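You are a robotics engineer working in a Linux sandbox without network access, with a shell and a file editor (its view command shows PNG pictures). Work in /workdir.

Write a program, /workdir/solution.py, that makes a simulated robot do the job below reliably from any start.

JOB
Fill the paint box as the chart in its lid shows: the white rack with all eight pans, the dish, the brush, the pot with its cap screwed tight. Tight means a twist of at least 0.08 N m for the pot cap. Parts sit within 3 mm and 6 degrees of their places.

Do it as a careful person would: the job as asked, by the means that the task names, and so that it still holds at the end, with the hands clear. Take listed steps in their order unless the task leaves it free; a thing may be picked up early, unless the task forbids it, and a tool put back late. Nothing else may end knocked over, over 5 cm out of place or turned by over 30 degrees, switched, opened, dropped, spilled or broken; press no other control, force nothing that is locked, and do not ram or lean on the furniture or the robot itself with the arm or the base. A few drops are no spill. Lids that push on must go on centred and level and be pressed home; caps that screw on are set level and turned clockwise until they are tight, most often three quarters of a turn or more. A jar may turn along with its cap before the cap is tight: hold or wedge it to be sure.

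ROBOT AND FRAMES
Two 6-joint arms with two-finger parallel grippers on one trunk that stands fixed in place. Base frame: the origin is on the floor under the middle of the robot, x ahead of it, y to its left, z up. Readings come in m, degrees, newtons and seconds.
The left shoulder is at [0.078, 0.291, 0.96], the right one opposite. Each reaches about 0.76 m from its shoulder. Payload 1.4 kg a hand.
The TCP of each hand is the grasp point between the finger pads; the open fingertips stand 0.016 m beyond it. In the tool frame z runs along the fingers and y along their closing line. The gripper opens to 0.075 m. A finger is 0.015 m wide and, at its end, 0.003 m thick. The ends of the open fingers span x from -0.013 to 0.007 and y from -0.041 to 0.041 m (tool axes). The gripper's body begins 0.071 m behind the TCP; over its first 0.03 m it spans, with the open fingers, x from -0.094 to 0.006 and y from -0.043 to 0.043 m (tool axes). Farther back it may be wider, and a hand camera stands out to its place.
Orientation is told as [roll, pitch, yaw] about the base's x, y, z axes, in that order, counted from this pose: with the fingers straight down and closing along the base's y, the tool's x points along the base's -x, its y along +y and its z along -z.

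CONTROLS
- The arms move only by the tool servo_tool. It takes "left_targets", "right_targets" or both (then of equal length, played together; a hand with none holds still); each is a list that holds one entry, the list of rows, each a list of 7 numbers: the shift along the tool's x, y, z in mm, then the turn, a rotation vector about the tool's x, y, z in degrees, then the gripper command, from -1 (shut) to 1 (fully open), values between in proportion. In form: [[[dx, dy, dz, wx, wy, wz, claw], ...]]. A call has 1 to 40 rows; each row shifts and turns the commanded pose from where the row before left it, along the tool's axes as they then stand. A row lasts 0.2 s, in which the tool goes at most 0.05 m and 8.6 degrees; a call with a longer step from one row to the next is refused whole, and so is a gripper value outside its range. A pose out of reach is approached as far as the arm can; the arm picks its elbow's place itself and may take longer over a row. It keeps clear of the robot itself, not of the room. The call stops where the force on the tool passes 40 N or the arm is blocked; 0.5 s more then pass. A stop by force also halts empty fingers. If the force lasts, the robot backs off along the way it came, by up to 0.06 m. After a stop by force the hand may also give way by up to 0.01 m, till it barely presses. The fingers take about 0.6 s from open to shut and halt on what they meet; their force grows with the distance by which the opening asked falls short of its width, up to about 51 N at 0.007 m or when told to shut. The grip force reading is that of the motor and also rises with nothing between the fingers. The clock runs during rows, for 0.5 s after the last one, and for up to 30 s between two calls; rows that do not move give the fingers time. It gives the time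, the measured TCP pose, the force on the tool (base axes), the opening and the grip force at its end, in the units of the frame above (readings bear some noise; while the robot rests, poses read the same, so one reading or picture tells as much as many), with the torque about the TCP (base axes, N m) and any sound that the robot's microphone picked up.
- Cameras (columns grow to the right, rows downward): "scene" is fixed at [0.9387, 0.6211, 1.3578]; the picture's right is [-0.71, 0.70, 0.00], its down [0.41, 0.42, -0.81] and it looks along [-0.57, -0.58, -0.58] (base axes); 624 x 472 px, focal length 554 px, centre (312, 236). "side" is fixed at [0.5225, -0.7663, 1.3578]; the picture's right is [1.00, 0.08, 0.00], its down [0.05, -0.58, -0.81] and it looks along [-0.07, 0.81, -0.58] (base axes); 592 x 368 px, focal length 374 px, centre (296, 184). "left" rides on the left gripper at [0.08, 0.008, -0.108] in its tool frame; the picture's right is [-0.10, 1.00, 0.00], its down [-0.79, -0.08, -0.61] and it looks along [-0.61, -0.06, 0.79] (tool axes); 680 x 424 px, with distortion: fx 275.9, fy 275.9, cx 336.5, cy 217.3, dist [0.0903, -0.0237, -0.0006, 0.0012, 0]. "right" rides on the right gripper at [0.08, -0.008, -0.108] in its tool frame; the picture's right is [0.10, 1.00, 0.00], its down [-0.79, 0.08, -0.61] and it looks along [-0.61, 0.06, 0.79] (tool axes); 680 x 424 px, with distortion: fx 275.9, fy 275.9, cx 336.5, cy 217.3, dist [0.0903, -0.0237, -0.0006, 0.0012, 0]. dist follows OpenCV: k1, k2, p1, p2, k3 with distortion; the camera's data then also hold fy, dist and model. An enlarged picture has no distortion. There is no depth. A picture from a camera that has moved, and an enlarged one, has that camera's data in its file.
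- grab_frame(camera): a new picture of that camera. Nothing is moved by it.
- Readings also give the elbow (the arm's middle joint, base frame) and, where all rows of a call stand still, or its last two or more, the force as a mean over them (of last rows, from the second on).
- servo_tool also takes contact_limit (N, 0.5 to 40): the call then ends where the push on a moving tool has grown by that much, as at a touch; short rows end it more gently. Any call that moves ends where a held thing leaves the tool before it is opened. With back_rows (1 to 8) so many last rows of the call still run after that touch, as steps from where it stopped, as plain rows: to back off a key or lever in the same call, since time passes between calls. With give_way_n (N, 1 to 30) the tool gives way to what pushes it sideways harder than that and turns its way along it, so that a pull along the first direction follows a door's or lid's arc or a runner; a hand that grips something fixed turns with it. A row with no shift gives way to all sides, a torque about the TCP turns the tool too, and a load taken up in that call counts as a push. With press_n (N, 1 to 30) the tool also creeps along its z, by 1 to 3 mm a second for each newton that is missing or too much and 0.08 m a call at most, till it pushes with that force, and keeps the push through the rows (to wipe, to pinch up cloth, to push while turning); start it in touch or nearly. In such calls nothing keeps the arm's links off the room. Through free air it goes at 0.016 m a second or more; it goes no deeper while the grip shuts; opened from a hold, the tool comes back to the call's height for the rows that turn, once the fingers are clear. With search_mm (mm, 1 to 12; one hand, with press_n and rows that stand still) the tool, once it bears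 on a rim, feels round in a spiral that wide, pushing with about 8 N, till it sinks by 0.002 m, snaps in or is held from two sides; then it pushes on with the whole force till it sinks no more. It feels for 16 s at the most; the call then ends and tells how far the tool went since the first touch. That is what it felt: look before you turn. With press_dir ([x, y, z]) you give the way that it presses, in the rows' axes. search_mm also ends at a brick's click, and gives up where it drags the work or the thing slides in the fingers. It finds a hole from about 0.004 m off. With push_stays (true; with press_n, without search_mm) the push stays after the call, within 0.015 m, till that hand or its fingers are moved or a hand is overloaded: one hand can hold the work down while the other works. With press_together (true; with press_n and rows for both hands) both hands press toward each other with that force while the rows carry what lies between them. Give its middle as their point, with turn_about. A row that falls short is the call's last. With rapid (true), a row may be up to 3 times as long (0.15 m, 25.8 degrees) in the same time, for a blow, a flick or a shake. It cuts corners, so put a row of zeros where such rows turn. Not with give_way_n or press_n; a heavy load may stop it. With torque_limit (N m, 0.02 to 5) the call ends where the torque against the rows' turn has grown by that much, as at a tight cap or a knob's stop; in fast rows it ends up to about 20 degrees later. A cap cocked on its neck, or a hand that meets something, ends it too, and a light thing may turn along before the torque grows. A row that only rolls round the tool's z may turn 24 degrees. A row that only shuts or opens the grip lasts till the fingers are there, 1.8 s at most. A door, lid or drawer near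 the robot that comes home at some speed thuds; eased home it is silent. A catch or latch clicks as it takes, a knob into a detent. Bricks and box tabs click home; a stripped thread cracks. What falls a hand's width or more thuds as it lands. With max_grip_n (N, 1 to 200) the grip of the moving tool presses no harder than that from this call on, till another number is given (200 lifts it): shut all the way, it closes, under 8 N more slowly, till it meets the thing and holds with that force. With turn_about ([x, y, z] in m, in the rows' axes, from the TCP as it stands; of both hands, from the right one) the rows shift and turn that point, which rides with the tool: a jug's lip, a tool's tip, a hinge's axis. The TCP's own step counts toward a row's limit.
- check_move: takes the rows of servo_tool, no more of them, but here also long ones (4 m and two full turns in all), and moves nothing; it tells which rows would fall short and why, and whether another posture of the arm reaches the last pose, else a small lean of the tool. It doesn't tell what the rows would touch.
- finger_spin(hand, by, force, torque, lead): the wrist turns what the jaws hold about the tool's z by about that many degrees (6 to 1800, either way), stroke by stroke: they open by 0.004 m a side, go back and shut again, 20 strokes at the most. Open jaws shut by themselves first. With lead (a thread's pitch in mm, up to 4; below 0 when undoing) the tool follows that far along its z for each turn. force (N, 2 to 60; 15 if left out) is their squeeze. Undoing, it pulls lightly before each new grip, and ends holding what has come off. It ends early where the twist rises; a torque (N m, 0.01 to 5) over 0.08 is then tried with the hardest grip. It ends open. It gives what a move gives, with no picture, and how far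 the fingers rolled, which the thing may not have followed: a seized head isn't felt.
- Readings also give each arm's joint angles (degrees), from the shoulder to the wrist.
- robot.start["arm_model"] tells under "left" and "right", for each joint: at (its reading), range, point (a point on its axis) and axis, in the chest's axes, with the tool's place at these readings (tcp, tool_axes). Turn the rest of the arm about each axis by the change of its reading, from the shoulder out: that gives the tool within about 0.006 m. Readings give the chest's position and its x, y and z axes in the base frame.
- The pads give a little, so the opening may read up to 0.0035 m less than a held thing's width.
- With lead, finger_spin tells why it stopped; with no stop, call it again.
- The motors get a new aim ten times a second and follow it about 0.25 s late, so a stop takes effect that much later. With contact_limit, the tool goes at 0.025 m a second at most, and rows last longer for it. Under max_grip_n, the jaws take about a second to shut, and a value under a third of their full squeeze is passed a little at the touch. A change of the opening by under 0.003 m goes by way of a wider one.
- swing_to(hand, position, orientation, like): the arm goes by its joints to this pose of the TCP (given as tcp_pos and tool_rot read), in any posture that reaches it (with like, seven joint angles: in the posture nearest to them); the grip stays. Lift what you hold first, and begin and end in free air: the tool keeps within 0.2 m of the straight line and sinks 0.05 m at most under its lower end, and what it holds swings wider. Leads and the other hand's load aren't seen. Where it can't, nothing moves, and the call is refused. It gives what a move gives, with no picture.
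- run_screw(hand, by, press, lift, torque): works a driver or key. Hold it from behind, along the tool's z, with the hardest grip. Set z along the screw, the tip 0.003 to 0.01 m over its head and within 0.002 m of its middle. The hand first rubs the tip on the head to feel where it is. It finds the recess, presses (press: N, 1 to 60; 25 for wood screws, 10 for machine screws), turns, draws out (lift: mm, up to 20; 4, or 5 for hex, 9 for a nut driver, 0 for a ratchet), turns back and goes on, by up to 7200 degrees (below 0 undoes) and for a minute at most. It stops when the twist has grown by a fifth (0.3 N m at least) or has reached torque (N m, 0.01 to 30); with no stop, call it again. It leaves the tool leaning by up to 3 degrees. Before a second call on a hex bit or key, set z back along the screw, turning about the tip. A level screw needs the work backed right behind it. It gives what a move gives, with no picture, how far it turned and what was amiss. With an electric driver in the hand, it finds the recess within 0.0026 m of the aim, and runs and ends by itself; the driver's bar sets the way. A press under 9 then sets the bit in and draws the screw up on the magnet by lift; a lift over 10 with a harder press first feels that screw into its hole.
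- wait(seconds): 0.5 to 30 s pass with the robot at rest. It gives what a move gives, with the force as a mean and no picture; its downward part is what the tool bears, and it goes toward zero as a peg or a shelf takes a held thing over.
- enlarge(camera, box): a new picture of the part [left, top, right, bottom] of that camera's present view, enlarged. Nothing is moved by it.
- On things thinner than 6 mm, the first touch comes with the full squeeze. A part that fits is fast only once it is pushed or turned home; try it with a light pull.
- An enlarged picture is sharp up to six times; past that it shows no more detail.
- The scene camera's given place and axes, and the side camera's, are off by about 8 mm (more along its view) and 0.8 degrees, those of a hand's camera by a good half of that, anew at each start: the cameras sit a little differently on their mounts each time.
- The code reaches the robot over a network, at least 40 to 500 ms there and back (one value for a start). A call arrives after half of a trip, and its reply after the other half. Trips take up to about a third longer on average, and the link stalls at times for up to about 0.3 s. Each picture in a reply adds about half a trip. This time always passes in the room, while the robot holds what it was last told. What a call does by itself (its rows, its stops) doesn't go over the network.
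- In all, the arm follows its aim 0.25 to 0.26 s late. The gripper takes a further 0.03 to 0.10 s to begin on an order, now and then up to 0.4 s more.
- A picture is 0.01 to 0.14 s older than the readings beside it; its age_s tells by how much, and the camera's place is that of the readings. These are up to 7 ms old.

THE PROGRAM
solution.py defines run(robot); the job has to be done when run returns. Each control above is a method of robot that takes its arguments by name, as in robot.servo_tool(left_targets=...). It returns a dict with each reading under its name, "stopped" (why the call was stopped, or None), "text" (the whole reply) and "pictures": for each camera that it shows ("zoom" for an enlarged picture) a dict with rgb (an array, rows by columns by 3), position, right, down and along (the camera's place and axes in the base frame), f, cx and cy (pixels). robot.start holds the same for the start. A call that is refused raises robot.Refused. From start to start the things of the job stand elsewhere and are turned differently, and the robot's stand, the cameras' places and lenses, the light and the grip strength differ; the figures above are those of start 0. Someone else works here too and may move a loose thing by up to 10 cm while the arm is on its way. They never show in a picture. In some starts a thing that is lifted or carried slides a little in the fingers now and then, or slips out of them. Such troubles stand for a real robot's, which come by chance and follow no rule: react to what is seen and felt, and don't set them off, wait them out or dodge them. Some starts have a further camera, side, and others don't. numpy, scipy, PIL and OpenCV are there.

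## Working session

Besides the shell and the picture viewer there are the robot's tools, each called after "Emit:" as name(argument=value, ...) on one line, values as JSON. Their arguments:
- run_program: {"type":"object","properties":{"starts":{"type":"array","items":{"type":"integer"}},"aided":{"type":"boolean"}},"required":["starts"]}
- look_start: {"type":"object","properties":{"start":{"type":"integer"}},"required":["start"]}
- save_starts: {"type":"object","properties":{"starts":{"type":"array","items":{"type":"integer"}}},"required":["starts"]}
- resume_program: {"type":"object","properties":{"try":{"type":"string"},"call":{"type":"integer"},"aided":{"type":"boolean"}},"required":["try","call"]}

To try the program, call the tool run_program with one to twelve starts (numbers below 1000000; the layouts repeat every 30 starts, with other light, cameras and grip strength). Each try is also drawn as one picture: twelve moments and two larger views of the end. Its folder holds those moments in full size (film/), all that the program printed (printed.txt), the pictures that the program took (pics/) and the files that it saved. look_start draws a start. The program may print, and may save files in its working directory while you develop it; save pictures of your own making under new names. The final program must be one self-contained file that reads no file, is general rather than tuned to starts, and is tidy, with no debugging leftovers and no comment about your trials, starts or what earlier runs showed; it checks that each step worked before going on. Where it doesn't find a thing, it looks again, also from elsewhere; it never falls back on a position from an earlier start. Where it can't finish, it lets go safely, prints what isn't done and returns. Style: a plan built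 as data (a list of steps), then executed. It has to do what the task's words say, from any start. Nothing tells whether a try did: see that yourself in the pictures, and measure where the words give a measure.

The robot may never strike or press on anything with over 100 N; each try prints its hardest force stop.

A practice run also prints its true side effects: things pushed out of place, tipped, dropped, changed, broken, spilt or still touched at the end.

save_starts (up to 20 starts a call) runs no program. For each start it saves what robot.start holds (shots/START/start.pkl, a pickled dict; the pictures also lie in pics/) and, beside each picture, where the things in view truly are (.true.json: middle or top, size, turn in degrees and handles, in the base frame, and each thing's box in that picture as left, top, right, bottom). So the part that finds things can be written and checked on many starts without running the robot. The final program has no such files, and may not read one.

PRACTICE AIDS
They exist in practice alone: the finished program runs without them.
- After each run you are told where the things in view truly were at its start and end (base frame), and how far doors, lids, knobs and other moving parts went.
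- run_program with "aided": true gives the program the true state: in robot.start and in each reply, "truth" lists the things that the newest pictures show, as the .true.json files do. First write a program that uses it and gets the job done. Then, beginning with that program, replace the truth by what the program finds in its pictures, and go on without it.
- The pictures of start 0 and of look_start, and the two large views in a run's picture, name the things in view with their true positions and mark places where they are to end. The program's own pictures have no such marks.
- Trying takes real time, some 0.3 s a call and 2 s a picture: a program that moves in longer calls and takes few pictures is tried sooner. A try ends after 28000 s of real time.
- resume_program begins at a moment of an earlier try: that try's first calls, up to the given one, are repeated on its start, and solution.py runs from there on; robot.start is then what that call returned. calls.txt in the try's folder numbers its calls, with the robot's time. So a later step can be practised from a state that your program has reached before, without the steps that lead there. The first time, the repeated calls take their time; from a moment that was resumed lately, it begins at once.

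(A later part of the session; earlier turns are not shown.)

```bash
cd /workdir && ls src dev tools && wc -l src/*.py && cat solution.py
```

```text
dev:
G.json
__pycache__
dbg.py
geo.py
glides.pkl
h.py
kin.py
rec.py
sights.pkl
sol.py
tr.py
vis.py

src:
a_frames.py
b_shapes.py
c_vision.py
d_parts.py
e_filter.py
f_arm.py
g_world.py
h_planner.py
i_job.py

tools:
__pycache__
ba.py
build.py
c0.py
c1.py
c2.py
c3.py
c4.py
c5.py
ch.py
col.py
d1.py
d2.py
d3.py
d4.py
d5.py
ed.py
f1.py
fb.py
g1.py
g2.py
g3.py
j1.py
j2.py
k1.py
k2.py
k3.py
m1.py
mont.py
p1.py
p2.py
p3.py
p4.py
p5.py
p6.py
p7.py
r1.py
r2.py
r3.py
r4.py
reach.py
reach2.py
reach3.py
rect.py
s1.py
s2.py
s3.py
s4.py
s5.py
s6.py
s7.py
summ.py
summ2.py
t1.py
t2.py
t3.py
t4.py
t5.py
t6.py
tags.py
v1.py
  169 src/a_frames.py
  180 src/b_shapes.py
  262 src/c_vision.py
   88 src/d_parts.py
  111 src/e_filter.py
  185 src/f_arm.py
  244 src/g_world.py
  274 src/h_planner.py
  461 src/i_job.py
 1974 total
import sys; sys.path.insert(0,'/workdir/dev')
from tr import *
def body(robot,G):
    sol.ATTEMPTS=3
    job=Job(robot);job.get_bearings();G.P(job.world.chart(),job.world.swatches.max(1))
    plan=make_plan(job.world.chart())
    job.work_through(plan);job.inspect(plan);job.withdraw()
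    print([s.part for s in plan if not job.done(s)])
def run(robot): main(robot,body)
```

```bash
cd /workdir && cat src/i_job.py
```

```text
# ---------------------------------------------------------------- the job

# A step: a part, what it goes into, its pose there, how high the rim stands over that, the push that seats
# it, the ways round that it may lie, and whether it is screwed on.
Step = namedtuple("Step", "part home seat rim push ways screwed", defaults=(spins(1), False))
# Where the left hand looks from: x, y, z, heading and lean. The right hand's places mirror these.
LOOKOUTS = [(0.36, 0.18, 1.0, 0, 0), (0.36, 0.18, 1.0, 0, 28), (0.40, 0.36, 1.0, -15, 20), (0.30, 0.33, 0.98, 0, 0),
            (0.56, 0.42, 1.0, -35, 35), (0.52, 0.26, 1.02, 0, 25)]
PARKED = (0.24, 0.42, 0.97, 25, 5)
PITCH, THREAD_DEPTH = 3 * MM, 7.2 * MM
# The cap is turned with this squeeze, and holds firm when the twist rises by this much or the pads slip on it.
TURNING_SQUEEZE, TIGHT, SLIP = 15, 0.11, 0.25 * MM
ATTEMPTS = 6


def make_plan(chart):
    """The pans go in from the rack's knob outwards, which leaves the fingers most room."""
    def pocket(name, height):
        return shift(*np.array([*POCKETS[name][:2], height]) * MM)

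    wells = sorted(zip(chart, WELLS), key=lambda well: abs(well[1]))
    return [*(Step(paint, "rack", shift(0, y * MM, 3.8 * MM), 5.6 * MM, 4) for paint, y in wells),
            Step("rack", "box", pocket("rack", 8.2), 5 * MM, 6),
            Step("dish", "box", pocket("dish", 7.8), 4 * MM, 5),
            Step("brush", "box", pocket("brush", 15.5), 10 * MM, 8, ways=spins(2)),
            Step("pot", "box", pocket("pot", 7.8), 8 * MM, 5),
            Step("cap", "pot", shift(z=27 * MM), 0, 3, screwed=True)]


def stays(T, expected):
    change = offset(T, expected)
    return np.linalg.norm(change[:3]) < 0.012 and abs(change[5]) < 12 * DEG


class Job:
    def __init__(self, robot):
        self.world, self.grudges, self.failures = World(robot), Grudges(), Counter()
        self.parts, self.arms = self.world.parts, self.world.arms
        self.move, self.box_dragged = None, np.zeros(6)

    # ---- going and looking

    def travel(self, arm, T):
        goal = arm.posture(T)
        if room(goal) < 0:
            raise Trouble(f"the {arm.hand} arm cannot reach there")
        arm.follow(route(self.world, arm, goal))

    def station(self, arm, station):
        T = station_pose(arm, *station)
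        if arm.posture(T) is None or np.abs(arm.posture(T) - arm.q).max() > 5 * DEG:
            self.travel(arm, T)

    def make_way_for(self, arm):
        self.station(next(other for other in self.arms.values() if other is not arm), PARKED)

    def rise(self, arm, away=None):
        """Backs off from the work the given or the freest way, nearer to the shoulder if the arm is too short for it."""
        T, obstacles = arm.tool.pose, self.world.obstacles(self.world.held_by(arm))
        inward = (shoulder(arm.hand) - T[:3, 3]) * [1, 1, 0]
        goals = [shift(*way * HOVER + share * inward) @ T for way in ([UP, -T[:3, 2]] if away is None else [away])
                 for share in (0, 0.01, 0.02, 0.04, 0.08)]
        goals = [goal for goal in goals if room(arm.posture(goal)) > 0.3] or goals[-1:]
        if away is None and len(goals) > 1:
            goals.sort(key=lambda goal: -min(0.5, clearance(arm.body(arm.posture(goal), arm.width), obstacles)))
        arm.glide(goals[0], 1.5 * DEG)

    def review(self, view, parts=None):
        """Follows up the loose parts in a wide view, and looks for those that are lost."""
        parts = parts or self.parts.values()
        for part in parts:
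            if part.found and part.parent is None:
                self.world.track(view, part)
        for part in parts:
            if not part.found and (self.parts["box"].found or part.name == "box"):
                self.world.detect(view, part)
        if self.parts["box"].found:
            self.world.note_chart(view)
            self.world.table.note(view, self.world.items() + self.world.hands())

    def survey(self, enough, least=0):
        """Looks from one lookout after another until enough is known."""
        for count, (lookout, arm) in enumerate(itertools.product(LOOKOUTS, self.arms.values())):
            if count >= least and enough():
                return
            with contextlib.suppress(Trouble):
                self.station(arm, lookout)
                self.review(self.world.view(arm.hand))
        for name in self.world.cameras:
            if name not in SIDE and not enough():
                self.review(self.world.view(name))

    def find(self, *parts):
        self.survey(lambda: all(part.known for part in parts))
        for part in parts:
            if not part.known:
                raise Trouble(f"the {part.name} is not to be seen")

    def get_bearings(self):
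        for arm in self.arms.values():
            self.station(arm, LOOKOUTS[0])
            self.world.calibrate(arm)
        self.survey(lambda: self.world.chart() and all(part.found for part in self.parts.values() if part.handling), 6)

    def sight(self, move, home, seat):
        """Measures the held part and what it goes into in one picture."""
        part = move.part
        view = self.world.view(move.arm.hand, np.vstack([part.corners(0.01), apply(home.pose @ seat @ inverse(part.pose), part.corners(0.022))]))
        fits = [self.world.observe(view, home, MOVED), self.world.observe(view, part, SLID)]
        if min(fit.quality for fit in fits) < GOOD_FIT:
            raise Trouble(f"the {part.name} or the {home.name} is not where it should be")

    # ---- taking and letting go

    def approach(self, move):
        """Brings the open hand over a part, and tells whether the part still lies there."""
        part, arm, expected = move.part, move.arm, move.part.pose
        self.make_way_for(arm)
        arm.opening = (move.grip.width + 2 * move.grip.gap) * MM
        self.travel(arm, shift(*move.pick.away * HOVER) @ part.pose @ move.pick.turn @ move.hold)
        self.review(self.world.view(arm.hand))
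        return part.known and stays(part.pose, expected)

    def close_in(self, move):
        for height in (0.4 * HOVER, 0):
            move.arm.glide(shift(*move.pick.away * height) @ move.part.pose @ move.pick.turn @ move.hold)
        self.look_between_fingers(move)

    def look_between_fingers(self, move):
        part = move.part
        view = self.world.view(move.arm.hand, part.corners(0.012 if part.home is None else 0.03))
        if part.home is not None:
            self.world.observe(view, part.home)
        if self.world.observe(view, part, MOVED if part.home is None else SLID).quality < GOOD_FIT:
            raise Trouble(f"the {part.name} is not between the fingers")

    def clasp(self, move, turn, squeeze):
        move.arm.settle(move.part.pose @ turn @ move.hold, PAD, (1, 1, 0.8, 2, 2, 2.5))
        move.arm.grip(0, max_grip_n=squeeze)
        self.check_hold(move)

    @staticmethod
    def holds(move):
        return -4.5 < move.arm.width / MM - move.grip.width < 2.5

    def check_hold(self, move):
        if not self.holds(move):
            raise Trouble(f"the {move.part.name} is not held")

    def take(self, move):
        part, arm = move.part, move.arm
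        self.close_in(move)
        self.clasp(move, move.pick.turn, part.handling.squeeze)
        part.local, part.seat = part.local @ move.pick.turn, None
        part.attach(arm.tool)
        part.loosen(np.diag([0.5 * MM, 3 * MM, 0.4 * MM, 3 * DEG, 1 * DEG, 4 * DEG]) ** 2)
        part.expect(arm.tool, inverse(move.hold), (50, 0.5, 50, 1, 50, 1))
        if part.name != "box":
            arm.load = part.handling.weight
            self.rise(arm, move.pick.away)
            self.check_hold(move)

    def release(self, move, share):
        move.arm.load = 0.0
        move.arm.grip((move.grip.width + 2 * max(1.5, share * move.grip.gap)) * MM)

    def set_down(self, move):
        """Brings the held part to its spot on the table; the box is dragged there."""
        part, arm = move.part, move.arm

        def goal(height):
            return shift(z=height) @ move.spot @ move.place.turn @ inverse(part.local)

        if part.name == "box":
            before = part.pose
            arm.drag(goal(0))
            self.box_dragged += offset(part.pose, before)
        else:
            self.travel(arm, shift(*move.place.away * 0.8 * HOVER) @ goal(0))
            self.check_hold(move)
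            self.world.observe(self.world.view(arm.hand, part.corners(0.01)), part, SLID)
            arm.glide(goal(6 * MM))
            arm.glide(goal(-2 * MM), 0.5 * DEG)
            arm.press(2, part.local[:3, 3])
            if abs(part.pose[2, 3] - TABLE) > 6 * MM:
                raise Trouble(f"the {part.name} does not come to rest on the table")
        self.release(move, 0.6)
        part.rest()
        self.rise(arm, move.place.away)
        self.review(self.world.view(arm.hand))

    # ---- seating

    def carry(self, step, move):
        """Brings the held part over its seat, wherever that is by now, and gives the move as it then stands."""
        part, arm, home = move.part, move.arm, self.parts[step.home]
        for _ in range(3):
            expected = home.pose
            self.travel(arm, shift(*move.place.away * HOVER) @ home.pose @ step.seat @ move.place.turn @ inverse(part.local))
            self.check_hold(move)
            self.review(self.world.view(arm.hand), [home.home or home])
            if home.known and stays(home.pose, expected):
                return move
            self.find(home)
            self.make_way_for(arm)
            places = places_of(self.world, part, step, self.grudges, [(arm, move.grasp)])
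            if not places:
                break
            move = move._replace(place=places[arm, move.grasp])
        raise Trouble(f"the {home.name} has moved away")

    def insert(self, step, move):
        """Lands the held part on its seat, again and again until it is seen to be in."""
        part, arm, home, seat = move.part, move.arm, self.parts[step.home], step.seat @ move.place.turn
        x, y = part.shape.high[:2] / MM
        tolerance = np.array([0.7, 0.7, 2, *np.minimum(np.array([1.2 / y, 1 / x, 0.7 / max(x, y)]) / DEG, 2)])
        on_rim = shift(z=step.rim) @ seat, (99, 99, 0.6, 99, 99, 99)

        def goal(height, away=UP):
            return shift(*away * height) @ home.pose @ seat @ inverse(part.local)

        for attempt in range(8):
            if part.against(home, seat)[0][2] > step.rim + 3 * MM:
                if attempt:
                    arm.glide(goal(HOVER, move.place.away))
                self.sight(move, home, seat)
                arm.settle(goal(0.9 * HOVER, move.place.away), part.local[:3, 3], tolerance * [2, 2, 4, 2, 2, 2])
            arm.glide(goal(step.rim + 4 * MM))
            self.sight(move, home, seat)
            arm.settle(goal(step.rim + 4 * MM), part.local[:3, 3], tolerance)
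            arm.glide(goal(-MM), 0.5 * DEG)
            arm.press(step.push + arm.load, part.local[:3, 3])
            part.loosen(spread(0.3, 0.3, 1.5, 1.5))
            home.loosen(spread(0.7, 0, 0, 0.4))
            arm.tool.loosen(spread(0.4, 0.4, 0.2, 0.2))
            self.sight(move, home, seat)
            if step.screwed and part.surprise(home, *on_rim) < 3:
                part.expect(home, *on_rim)
            if part.surprise(home, seat, (0.5, 0.5, 0.5, *2 * tolerance[3:])) < 3:
                return part.reset(seat, spread(0.3, 0.3, 0.5, 0.6), home)
            if part.small and not step.screwed and part.surprise(home, *on_rim) < 2.5:
                part.expect(home, *on_rim)
        raise Trouble(f"the {part.name} does not go in")

    def leave(self, move, seat, share):
        self.release(move, share)
        move.part.reset(seat, spread(0.3, 0.3, 0.5, 0.6), move.part.home)
        move.part.seat = seat
        self.rise(move.arm, move.place.away)
        self.check_seats(self.world.view(move.arm.hand), [move.part])

    def check_seats(self, view, parts):
        """Takes back the seat of each part that a view shows to be off it; gives the parts that it shows."""
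        shown = []
        for part in parts:
            self.world.observe(view, part.home, MOVED if part.home.parent is None else None)
            part.loosen(spread(0.3, 0.3, 0.4, 0.4))
            fit = self.world.observe(view, part, SLID)
            if fit.shown > 0.5:
                shown.append(part)
                if fit.quality < GOOD_FIT or fit.colours < 0.4:
                    part.seat, part.found = None, False
                elif part.surprise(part.home, part.seat, (0.8, 0.8, 0.8, 2, 2, 2)) > 3:
                    part.seat = None
        return shown

    # ---- screwing

    def stroke(self, move, usual):
        """Turns the hand clockwise round the cap, as far as it goes or until the cap holds firm.

        Gives the twists felt, the postures passed, and whether the cap held firm.
        """
        arm, start, middle, width = move.arm, move.arm.tool.pose, move.part.pose[:3, 3], move.arm.width
        angles = np.arange(0, move.place.sweep + DEG, 5 * DEG)
        postures = [arm.posture(shift(*middle - UP * PITCH * a / (2 * np.pi)) @ pose(Rz(-a)) @ shift(*-middle) @ start) for a in angles]
        if min(map(room, postures)) < -0.5:
            raise Trouble(f"the {arm.hand} arm cannot turn the {move.part.name}")
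        lean_in, twists, firm = arm.strain(-2 * UP * self.holds(move), apply(inverse(start), middle)), [], False
        aims = [q + arm.trail(q) * np.tanh((q - last) / (0.3 * DEG)) + lean_in for last, q in zip(postures, postures[1:])]
        while 3 * len(twists) < len(aims) and not firm:
            twists.append(arm.send(aims[3 * len(twists):][:3])[f"{arm.hand}_torque"][2])
            firm = usual is not None and (twists[-1] - usual[len(twists) - 1] > TIGHT or abs(arm.width - width) > SLIP)
        arm.send([arm.q + TWITCH, arm.q])
        return twists, postures[:3 * len(twists) + 1], firm

    def screw(self, step, move):
        """Turns the cap stroke by stroke, until it is down and has held firm twice in a row.

        The first stroke, with a loose cap or with open fingers, shows what twist the joints take by themselves.
        """
        part, arm, home, felt, firm = move.part, move.arm, self.parts[step.home], [], []
        for _ in range(round(1200 * DEG / move.place.sweep)):
            twists, postures, held_firm = self.stroke(move, np.median(felt[:5], axis=0) if felt else None)
            firm.append(held_firm)
            felt += [] if held_firm else [twists]
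            depth = self.depth(step) + self.holds(move) * PITCH * (len(twists) - held_firm) * 15 / 360
            self.release(move, 0.8)
            part.reset(shift(z=-min(depth, THREAD_DEPTH)) @ step.seat @ move.place.turn, spread(0.3, 1, 0.7, 0.1), home)
            arm.follow([*postures[:0:-3], postures[0]])
            self.look_between_fingers(move)
            self.log('%.1f' % (self.depth(step) / MM), twists, held_firm, (offset(part.local, step.seat @ move.place.turn) / UNITS).round(1))
            if firm[-2:] == [True, True] and self.depth(step) > 0.7 * THREAD_DEPTH:
                return self.leave(move, shift(z=-THREAD_DEPTH) @ step.seat @ move.place.turn, 0.8)
            self.clasp(move, np.eye(4), TURNING_SQUEEZE)
        raise Trouble(f"the {part.name} does not get tight")

    def depth(self, step):
        """How far a cap has gone down its thread."""
        return step.seat[2, 3] - self.parts[step.part].local[2, 3]

    def on_thread(self, step):
        part, home = self.parts[step.part], self.parts[step.home]
        return (step.screwed and part.home is home and np.linalg.norm(part.local[:2, 3]) < 2 * MM
                and self.depth(step) > -MM and part.local[2, 2] > np.cos(5 * DEG))

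    def screw_on(self, step):
        """Goes on with a cap that is on its thread already."""
        part = self.parts[step.part]
        part.local = shift(z=-self.depth(step)) @ step.seat
        places = places_of(self.world, part, step, self.grudges)
        move = self.move = best_move(part, places, places)
        if move is None:
            raise Trouble(f"no grasp can turn the {part.name}")
        with self.grudges.blaming("place", move):
            if self.approach(move):
                self.close_in(move)
                self.screw(step, move)

    def log(self, *a):
        pass

    # ---- the steps

    def put(self, step):
        """Carries out a step, with whatever moves have to come first."""
        part, home = self.parts[step.part], self.parts[step.home]
        for _ in range(8):
            self.find(part, home)
            if self.on_thread(step):
                return self.screw_on(step)
            move = self.move = choose_move(self.world, part, step, self.grudges)
            with self.grudges.blaming("pick", move):
                if not (self.approach(move) and home.known):
                    continue
                self.take(move)
            if move.spot is not None:
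                self.set_down(move)
                continue
            move = self.move = self.carry(step, move)
            with self.grudges.blaming("place", move):
                self.insert(step, move)
                return self.screw(step, move) if step.screwed else self.leave(move, step.seat @ move.place.turn, 0)
        raise Trouble(f"the {part.name} does not get nearer to its place")

    def put_aside(self, move):
        """Sets a held part down on a free spot of the table."""
        part, arm = move.part, move.arm
        self.rise(arm)
        for T in itertools.islice(free_spots(self.world, part, part.pose[:3, 3]), 250):
            places = stances(self.world, part, T, part.handling.turns, 0.6, [(arm, move.grasp)])
            if places:
                return self.set_down(move._replace(place=places[arm, move.grasp], spot=T))

    def recover(self):
        """Leaves the hand empty and clear of the work after a step has failed."""
        move, self.move = self.move, None
        if move is None:
            return
        part, arm = move.part, move.arm
        with contextlib.suppress(Trouble):
            if part.held and self.holds(move) and part.name != "box":
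                self.put_aside(move)
        with contextlib.suppress(Trouble):
            if arm.opening == 0:
                self.release(move, 1)
        if part.held:
            part.rest()
            part.found = False
        with contextlib.suppress(Trouble):
            if arm.tool.pose[2, 3] < TABLE + 0.07:
                self.rise(arm)
            self.review(self.world.view(arm.hand))

    def done(self, step):
        part = self.parts[step.part]
        return part.seat is not None and part.found

    def next_step(self, plan):
        """The first step that is still open; among the pans, one that has failed lets the others go first."""
        waiting = [step for step in plan if not self.done(step) and self.failures[step.part] < ATTEMPTS]
        alike = [step for step in waiting if step.home == waiting[0].home == "rack"] or waiting[:1]
        return min(alike, key=lambda step: self.failures[step.part] // 2, default=None)

    def attempt(self, action, *arguments):
        try:
            action(*arguments)
        except Trouble as trouble:
            print(f"Trouble: {trouble}.")
            self.recover()

    def work_through(self, plan):
        while step := self.next_step(plan):
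            self.attempt(self.put, step)
            self.failures[step.part] += not self.done(step)

    def put_box_back(self):
        """Drags the box back if it has been dragged far."""
        box = self.parts["box"]
        for _ in range(3):
            if slide_length(self.box_dragged) > 0.03:
                self.find(box)
                spots = [nudge(box.pose, -share * self.box_dragged * [1, 1, 0, 0, 0, 1]) for share in (0.85, 0.7)]
                move = self.move = move_to_spot(self.world, box, picks_of(self.world, box, self.grudges), spots, None)
                if move and self.approach(move):
                    with self.grudges.blaming("pick", move):
                        self.take(move)
                    self.set_down(move)

    def inspect(self, plan):
        """Looks at everything that has been seated once more, from both sides."""
        for arm in self.arms.values():
            with contextlib.suppress(Trouble):
                self.make_way_for(arm)
                arm.opening = FULL_WIDTH
                middle = self.parts["box"].pose[:3, 3]
                self.station(arm, (middle[0] - 0.06, SIDE[arm.hand] * middle[1] + 0.06, 0.93, -10, 25))
                view = self.world.view(arm.hand)
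                self.review(view, [self.parts["box"]])
                self.check_seats(view, [self.parts[step.part] for step in plan if self.done(step) and self.parts[step.part].known])

    def withdraw(self):
        self.recover()
        for arm in self.arms.values():
            with contextlib.suppress(Trouble):
                self.station(arm, PARKED)

    def carry_out(self, plan):
        for _ in range(3):
            self.work_through(plan)
            self.attempt(self.put_box_back)
            self.inspect(plan)
            if all(map(self.done, plan)):
                return
            self.failures.clear()


def run(robot):
    job, plan = Job(robot), make_plan(PAINTS)
    try:
        job.get_bearings()
        if not job.world.chart():
            raise Trouble("the chart in the lid is not to be seen")
        plan = make_plan(job.world.chart())
        job.carry_out(plan)
    except (Trouble, robot.Refused) as trouble:
        print(f"Trouble: {trouble}.")
    finally:
        job.withdraw()
        missing = [step.part for step in plan if not job.done(step)]
        print("Not done: " + ", ".join(missing) if missing else "The box is filled and the cap is tight.")
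```

```bash
cd /workdir && cat src/d_parts.py src/f_arm.py
```

```text
# ---------------------------------------------------------------- the parts and how they can be held

# A grip: the headings that the hand may have on the part, the width between the pads, the height of the
# lowest fingertip corner, how far each finger stands off before it shuts, how far short of the middle it
# takes hold, how much less it is liked than a plain one, and how far to the left of the middle it lies.
Grip = namedtuple("Grip", "headings width tips gap short cost aside", defaults=(0, 0, 0))
# How a part is looked for: its main colour, that colour's half-sizes and height, the headings and
# the variants to try, and the quality of fit from which on it is surely the part.
Look = namedtuple("Look", "colour patch yaws variants sure")
# How a part is handled: the turns that leave it the same, its grips, and the squeeze and weight in newtons.
Handling = namedtuple("Handling", "turns grips squeeze weight", defaults=(0.0,))


def spins(count):
    return [pose(Rz(2 * np.pi * k / count)) for k in range(count)]


LOOKS = {
    "box": Look("lining", (60, 118, 9), np.arange(-40, 41, 8), spins(1), 0.48),
    "rack": Look("white", (18, 111, 8), np.arange(-90, 90, 6), spins(1), 0.48),
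    "dish": Look("white", (18, 60, 12), np.arange(-90, 90, 9), spins(1), 0.58),
    "stand": Look("handle", (50, 50, 6), np.zeros(1), spins(1), 0.4),
    "brush": Look("handle", (5, 60, 8), np.arange(-90, 90, 5), [T @ shift(y=-0.02) for T in spins(2)], 0.5),
    "pot": Look("teal", (20, 20, 20), np.arange(-45, 45, 10), spins(1) + [pose(Rz(np.pi / 4))], 0.55),
    "cap": Look("white", (16, 16, 12), np.zeros(1), spins(1), 0.62),
    **{paint: Look(paint, (14, 9, 15), np.arange(-90, 90, 12), spins(1), 0.62) for paint in PAINTS}}
ROLLS = [shift(z=0.006) @ pose(Ry(a * DEG)) @ shift(z=-0.006) for a in (0, -12, 12, -24, 24)]
HANDLING = {
    "box": Handling(spins(1), [Grip((0,), 6.7, 11.5, 5, 8, 0, -121.6), Grip((0,), 6.7, 11.5, 4, -10, 1, 121.6)], 45),
    "rack": Handling(spins(1), [Grip((0, 180), 10.6, 20.5, 5), Grip((90, -90), 23.3, 15, 5)], 40, 1.1),
    "dish": Handling(spins(2), [Grip((0,), 46, 8, 4.5), Grip((90,), 36, 7.5, 6), Grip((90,), 36, 10, 6, 50, 3)], 25, 0.3),
    "brush": Handling(ROLLS, [Grip((90, -90), 11.5, 2, 7)], 25),
    "pot": Handling(spins(4), [Grip((0,), 40, 10.5, 7), Grip((0,), 40, 14, 5, 15, 3), Grip((0,), 40, 15.5, 4, 16, 8),
                               Grip(range(0, 90, 15), 29, 21.5, 5, 0, 2)], 25, 0.2),
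    "cap": Handling(spins(24), [Grip((0,), 37, 4, 7), Grip((0,), 37, 6.5, 4, 2, 4)], 25),
    **{paint: Handling(spins(2), [Grip((0,), 19, 7.5, 6), Grip((90,), 30, 7.5, 6), Grip((0,), 19, 9, 4, 9, 4)], 25) for paint in PAINTS}}
LEANS = np.array([0, 8, 16, 24, 30, 36, 42, 46, 50, 54, -10, -20, -30, -38]) * DEG
PAD = np.array([-0.001, 0, 0.0115])
TIP_CORNERS = np.array([[-0.0057, 0, 0.016], [0.0065, 0, 0.016]])


def grasps(handling):
    """Each way to hold a part: the grip, and the tool's pose in the part's frame."""
    found = []
    for grip in handling.grips:
        for heading, lean in itertools.product(np.array(grip.headings) * DEG, LEANS):
            R = tool_axes(heading, lean)
            place = -R @ PAD + Rz(heading) @ [-grip.short, grip.aside, 0] * MM
            found.append((grip, pose(R, (*place[:2], grip.tips * MM - (TIP_CORNERS @ R[2]).min()))))
    return found


def with_margin(points):
    """Adds to each point of the hand the distance that it should keep from things."""
    return np.c_[points, np.minimum(0.8 * MM + 0.05 * np.linalg.norm(points - [0, 0, 0.016], axis=1), 8 * MM)]


def balls(middles, radius):
    ways = np.array([way for way in itertools.product((-1, 0, 1), repeat=3) if any(way)])
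    points = np.array(middles)[:, None] + radius * ways / np.linalg.norm(ways, axis=1)[:, None]
    return np.pad(points.reshape(-1, 3), ((0, 0), (0, 1)), constant_values=10 * MM)


FINGER_SKIN = {side: with_margin(np.vstack([shape.skin(0.009), shape.points[shape.points[:, 2] > -0.005][::2]]))
               for side, shape in FINGERS.items()}
BODY_SKIN = with_margin(np.vstack([PALM.skin(0.014), CAMERA.skin(0.014)]))
LINK_SKIN = {2: balls([(0.245 * t, 0, 0.06) for t in (0.4, 0.6, 0.8, 1)], 0.037),
             3: balls([(0.074, 0, z) for z in (0, 0.03, 0.06)] + [(0.035, 0, 0.06)], 0.032)}


def body_points(hand, q, width):
    """Points on the arm and the hand, with their margins."""
    frames = links(hand, q)
    skin = np.vstack([FINGER_SKIN[side] + [0, side * width / 2, 0, 0] for side in (-1, 1)] + [BODY_SKIN])
    groups = [(frames[-1], skin)] + [(frames[link], points) for link, points in LINK_SKIN.items()]
    return np.vstack([np.c_[apply(T, points[:, :3]), points[:, 3]] for T, points in groups])


def clearance(points, obstacles, table=True):
    """How many times its margin the tightest point keeps from the table and the obstacles; three is plenty."""
    margin = points[:, 3]
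    least = min(3, ((points[:, 2] - TABLE) / margin).min()) if table else 3
    for shape, T in obstacles:
        local = apply(inverse(T), points[:, :3])
        near = np.maximum(shape.low - local, local - shape.high).max(1) < least * margin
        if near.any():
            least = min(least, (shape.distance(local[near]) / margin[near]).min())
    return least
# ---------------------------------------------------------------- moving an arm with soft joints

# How far each joint trails its aim: after a long move, more for each N m of burden, and when nudged forward or back.
TRAIL, BURDENED_TRAIL = np.array([[0.34, 0.12, 0.08, 0.56, 0.6, 0.4], [0, 0.15, 0.15, 0, 0, 0]]) * DEG
BREAKAWAY = np.array([[0.26, 0.75, 0.32, 0.39, 0.49, 0.1], [0.25, 1.03, 0.45, 0.39, 0.5, 0.1]]) * DEG
# The robot keeps its last aim until the new one differs enough; a twitch of the last joint sees to that.
TWITCH = np.array([0, 0, 0, 0, 0, 0.65]) * DEG
TOOL_DOUBT, TOOL_JITTER = spread(1.1, 1.1, 0.28, 0.28), spread(0.15, 0.15, 0.04, 0.04)
NUDGE_SCATTER, NUDGE_REACH = np.array([0.2, 0.12, 0.13, 0.13, 0.11, 0.1]) * DEG, 2.5 * DEG
STIFFNESS = np.array([80, 80, 80, 10, 10, 10])
FULL_WIDTH = 0.075


def reported_pose(reply, hand):
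    R = Rotation.from_euler("xyz", reply[f"{hand}_tool_rot"], degrees=True).as_matrix()
    return pose(R @ DOWN, reply[f"{hand}_tcp_pos"])


class Arm:
    """One arm. Postures are joint readings; poses are where the tool truly is, as the filter has it."""

    def __init__(self, robot, kalman, hand):
        self.robot, self.hand = robot, hand
        pivot, L = shift(*shoulder(hand)), lever(-shoulder(hand))
        doubt = np.diag(np.r_[np.array([8, 2.5, 4]) * MM, np.array([0.3, 0.5, 0.15]) * DEG] ** 2)
        self.base = Frame(kalman, pivot @ pose(Ry(-DEG)) @ inverse(pivot), L @ doubt @ L.T)
        self.linkage = Linkage(kalman, hand, self.base)
        self.tool = Frame(kalman, np.eye(4), TOOL_DOUBT, self.linkage)
        self.aim = reported_pose(robot.start, hand)
        self.mount = inverse(self.aim) @ camera_pose(robot.start["pictures"][hand])
        self.camera = Frame(kalman, self.mount, spread(3, 5, 0.4, 0.4), self.tool)
        self.opening, self.width, self.breakaway = FULL_WIDTH, robot.start[f"{hand}_width"], BREAKAWAY.copy()
        self.linkage.read(joints(hand, self.aim))
        self.target, self.load = self.q, 0.0

    @property
    def q(self):
        return self.linkage.q

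    def read(self, T):
        """Takes in a pose as the motors report it; the farther the arm went, the less its last error holds."""
        q = joints(self.hand, T)
        if q is not None:
            travel = np.abs(q - self.q).max()
            keep = np.exp(-travel / (30 * DEG))
            self.tool.local = nudge(np.eye(4), keep * offset(self.tool.local, np.eye(4)))
            self.tool.fade(keep)
            self.tool.loosen((1 - keep ** 2) * TOOL_DOUBT + min(1, travel / (0.2 * DEG)) * TOOL_JITTER)
            swing = np.kron(np.eye(2), T[:3, :3].T) @ jacobian(self.hand, q, T[:3, 3])[:, 0] * min(abs(q - self.q)[0] / 2, 0.8 * PLAY)
            self.tool.loosen(np.outer(swing, swing))
            self.linkage.read(q)

    def posture(self, T):
        """The readings at which the tool, coming from where it is, truly is at a pose; or None."""
        q = joints(self.hand, inverse(self.base.local) @ T @ inverse(self.tool.local))
        if q is None:
            return None
        q = q - self.linkage.errors(q)
        if abs(q[0] - self.q[0]) > 0.05 * DEG:
            q[0] += self.linkage.play + PLAY * np.sign(q[0] - self.q[0])
        return q

    def pose_at(self, q):
        return self.base.local @ forward(self.hand, q + self.linkage.errors(q)) @ self.tool.local

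    def body(self, q, width):
        points = body_points(self.hand, q + self.linkage.errors(q), width)
        return np.c_[apply(self.base.local, points[:, :3]), points[:, 3]]

    def rows_to(self, target):
        """The rows that aim the joints at a posture, higher by what the load makes them sag."""
        claw, rows = float(np.clip(2 * self.opening / FULL_WIDTH - 1, -1, 1)), []
        q = target + jacobian(self.hand, target, forward(self.hand, target)[:3, 3])[2] * self.load / STIFFNESS
        start, way = self.aim, offset(forward(self.hand, q), self.aim)
        count = int(max(np.linalg.norm(way[:3]) / 0.048, np.linalg.norm(way[3:]) / (8.3 * DEG))) + 1
        for k in range(1, count + 1):
            step = inverse(self.aim) @ nudge(start, way * k / count)
            move, twist = (step[:3, 3] / MM).round(1), (turn_vector(step[:3, :3]) / DEG).round(2)
            self.aim, self.target = self.aim @ pose(turn(twist * DEG), move * MM), target
            rows.append([*move.tolist(), *twist.tolist(), claw])
        return rows

    def send(self, aims, **options):
        """Aims the joints at each posture in turn, and gives the robot's last reply."""
        rows = [row for target in aims for row in self.rows_to(target)]
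        for first in range(0, len(rows), 40):
            reply = self.robot.servo_tool(**{f"{self.hand}_targets": [rows[first:first + 40]]}, **options)
            self.width = reply[f"{self.hand}_width"]
            self.read(reported_pose(reply, self.hand))
            short = [key for key in reply if "out of reach" in key]
            if reply["stopped"] or short:
                self.renew_aim(reply)
                raise Trouble(f"the {self.hand} arm was stopped: {reply['stopped'] or short[0]}")
        return reply

    def renew_aim(self, reply):
        """After a stop the robot's aim is not known; a swing to where the tool stands sets it."""
        self.aim, self.target = reported_pose(reply, self.hand), self.q
        with contextlib.suppress(self.robot.Refused):
            reply = self.robot.swing_to(hand=self.hand, position=reply[f"{self.hand}_tcp_pos"], orientation=reply[f"{self.hand}_tool_rot"])
            self.read(reported_pose(reply, self.hand))

    def trail(self, q):
        return TRAIL + BURDENED_TRAIL * np.abs(burden(self.hand, q))

    def follow(self, postures, pace=3.5 * DEG, **options):
        """Goes through postures, aiming ahead by what the joints trail, and comes to rest without strain."""
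        aims, last = [], self.q
        for q in postures:
            lead = self.trail(q) * np.tanh((q - last) / (0.3 * DEG))
            count = int(max(np.abs(q - last).max() / pace, np.abs(offset(forward(self.hand, q), forward(self.hand, last))[3:]).sum() / (1.7 * pace))) + 1
            aims += [last + (q - last) * k / count + lead for k in range(1, count + 1)]
            last = q
        return self.send([*aims, aims[-1] + TWITCH, aims[-1] - TWITCH, last + TWITCH, last], **options)

    def glide(self, T, pace=1.0 * DEG):
        """Goes to a pose nearby, about straight."""
        start = self.tool.pose
        way = offset(T, start)
        count = int(np.linalg.norm(way[:3]) / 0.03) + 1
        postures = [self.posture(nudge(start, way * k / count)) for k in range(1, count + 1)]
        if min(map(room, postures)) < 0:
            raise Trouble(f"the {self.hand} arm cannot reach there")
        self.follow(postures, pace)

    def drag(self, T):
        """Pulls something over the table, aiming beyond the pose by what friction holds back."""
        beyond = np.zeros(6)
        for _ in range(3):
            self.glide(nudge(T, beyond), 0.7 * DEG)
            beyond += np.clip(offset(T, self.tool.pose) / UNITS * [1, 1, 0, 0, 0, 1], -12, 12) * UNITS
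        self.send([self.q + TWITCH, self.q])

    def error(self, T, point):
        """The twist, at a point given in the tool's frame, that would bring the tool to a pose."""
        return offset(T @ shift(*point), self.tool.pose @ shift(*point))

    def settle(self, T, point, tolerance):
        """Nudges as few joints as will do until the tool is at a pose, within a tolerance in mm and degrees."""
        tolerance, misses = np.array(tolerance) * UNITS, []
        for _ in range(8):
            error = self.error(T, point) / tolerance
            misses.append(np.abs(error).max())
            if misses[-1] < 1 or len(misses) > 3 and min(misses[-3:]) > max(2.5, 0.8 * misses[-4]):
                break
            J = jacobian(self.hand, self.q, apply(forward(self.hand, self.q), np.array(point))) / tolerance[:, None]
            J, error, options = np.vstack([J, np.eye(6) / NUDGE_REACH]), np.pad(error, (0, 6)), []
            for moved in list(itertools.product((False, True), repeat=6))[1:]:
                change = np.linalg.lstsq(J * moved, error, rcond=1e-9)[0] * moved
                options.append((((J @ change - error) ** 2).sum() + 0.5 * ((J * NUDGE_SCATTER * moved) ** 2).sum(), tuple(change)))
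            change = np.array(min(options)[1])
            change *= min(1, 1.5 * NUDGE_REACH / np.abs(change).max())
            if room(self.q + change) < -0.5:
                break
            self.nudge_joints(change)

    def nudge_joints(self, change):
        """Breaks the joints loose for a small change, and learns how much that takes."""
        start, sign = self.q, np.sign(change)
        if sign[0]:
            change[0] += self.linkage.play + PLAY * sign[0]
        side, joint = (sign < 0).astype(int), np.arange(6)
        peak = start + change + sign * self.breakaway[side, joint]
        self.send([peak + TWITCH, peak - TWITCH, peak + TWITCH, start + change - TWITCH, start + change])
        self.breakaway[side, joint] += 0.5 * sign * np.clip(start + change - self.q, -0.3 * DEG, 0.3 * DEG)
        self.breakaway = np.clip(self.breakaway, BREAKAWAY - 0.3 * DEG, BREAKAWAY + 0.5 * DEG)

    def strain(self, force, point):
        """How far beyond the joints to aim for the tool to push with a force at a point."""
        J = jacobian(self.hand, self.q, apply(forward(self.hand, self.q), np.array(point)))
        return J[:3].T @ force / STIFFNESS

    def press(self, newtons, point):
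        """Pushes straight down on what the tool touches, and lets off again."""
        strain = self.strain(-newtons * UP, point)
        strain += self.trail(self.q) * np.tanh(strain / (0.5 * DEG))
        ramp = np.linspace(0, 1, int(np.abs(strain).max() / (2 * DEG)) + 3)[1:]
        start = self.q
        self.send([start + strain * share for share in (*ramp, 1, 1)])
        pressed = self.q
        self.send([pressed + (start + strain - pressed) * (1 - share) for share in ramp])

    def grip(self, opening, **options):
        self.opening = opening
        self.send([self.target] * 3, **options)
```

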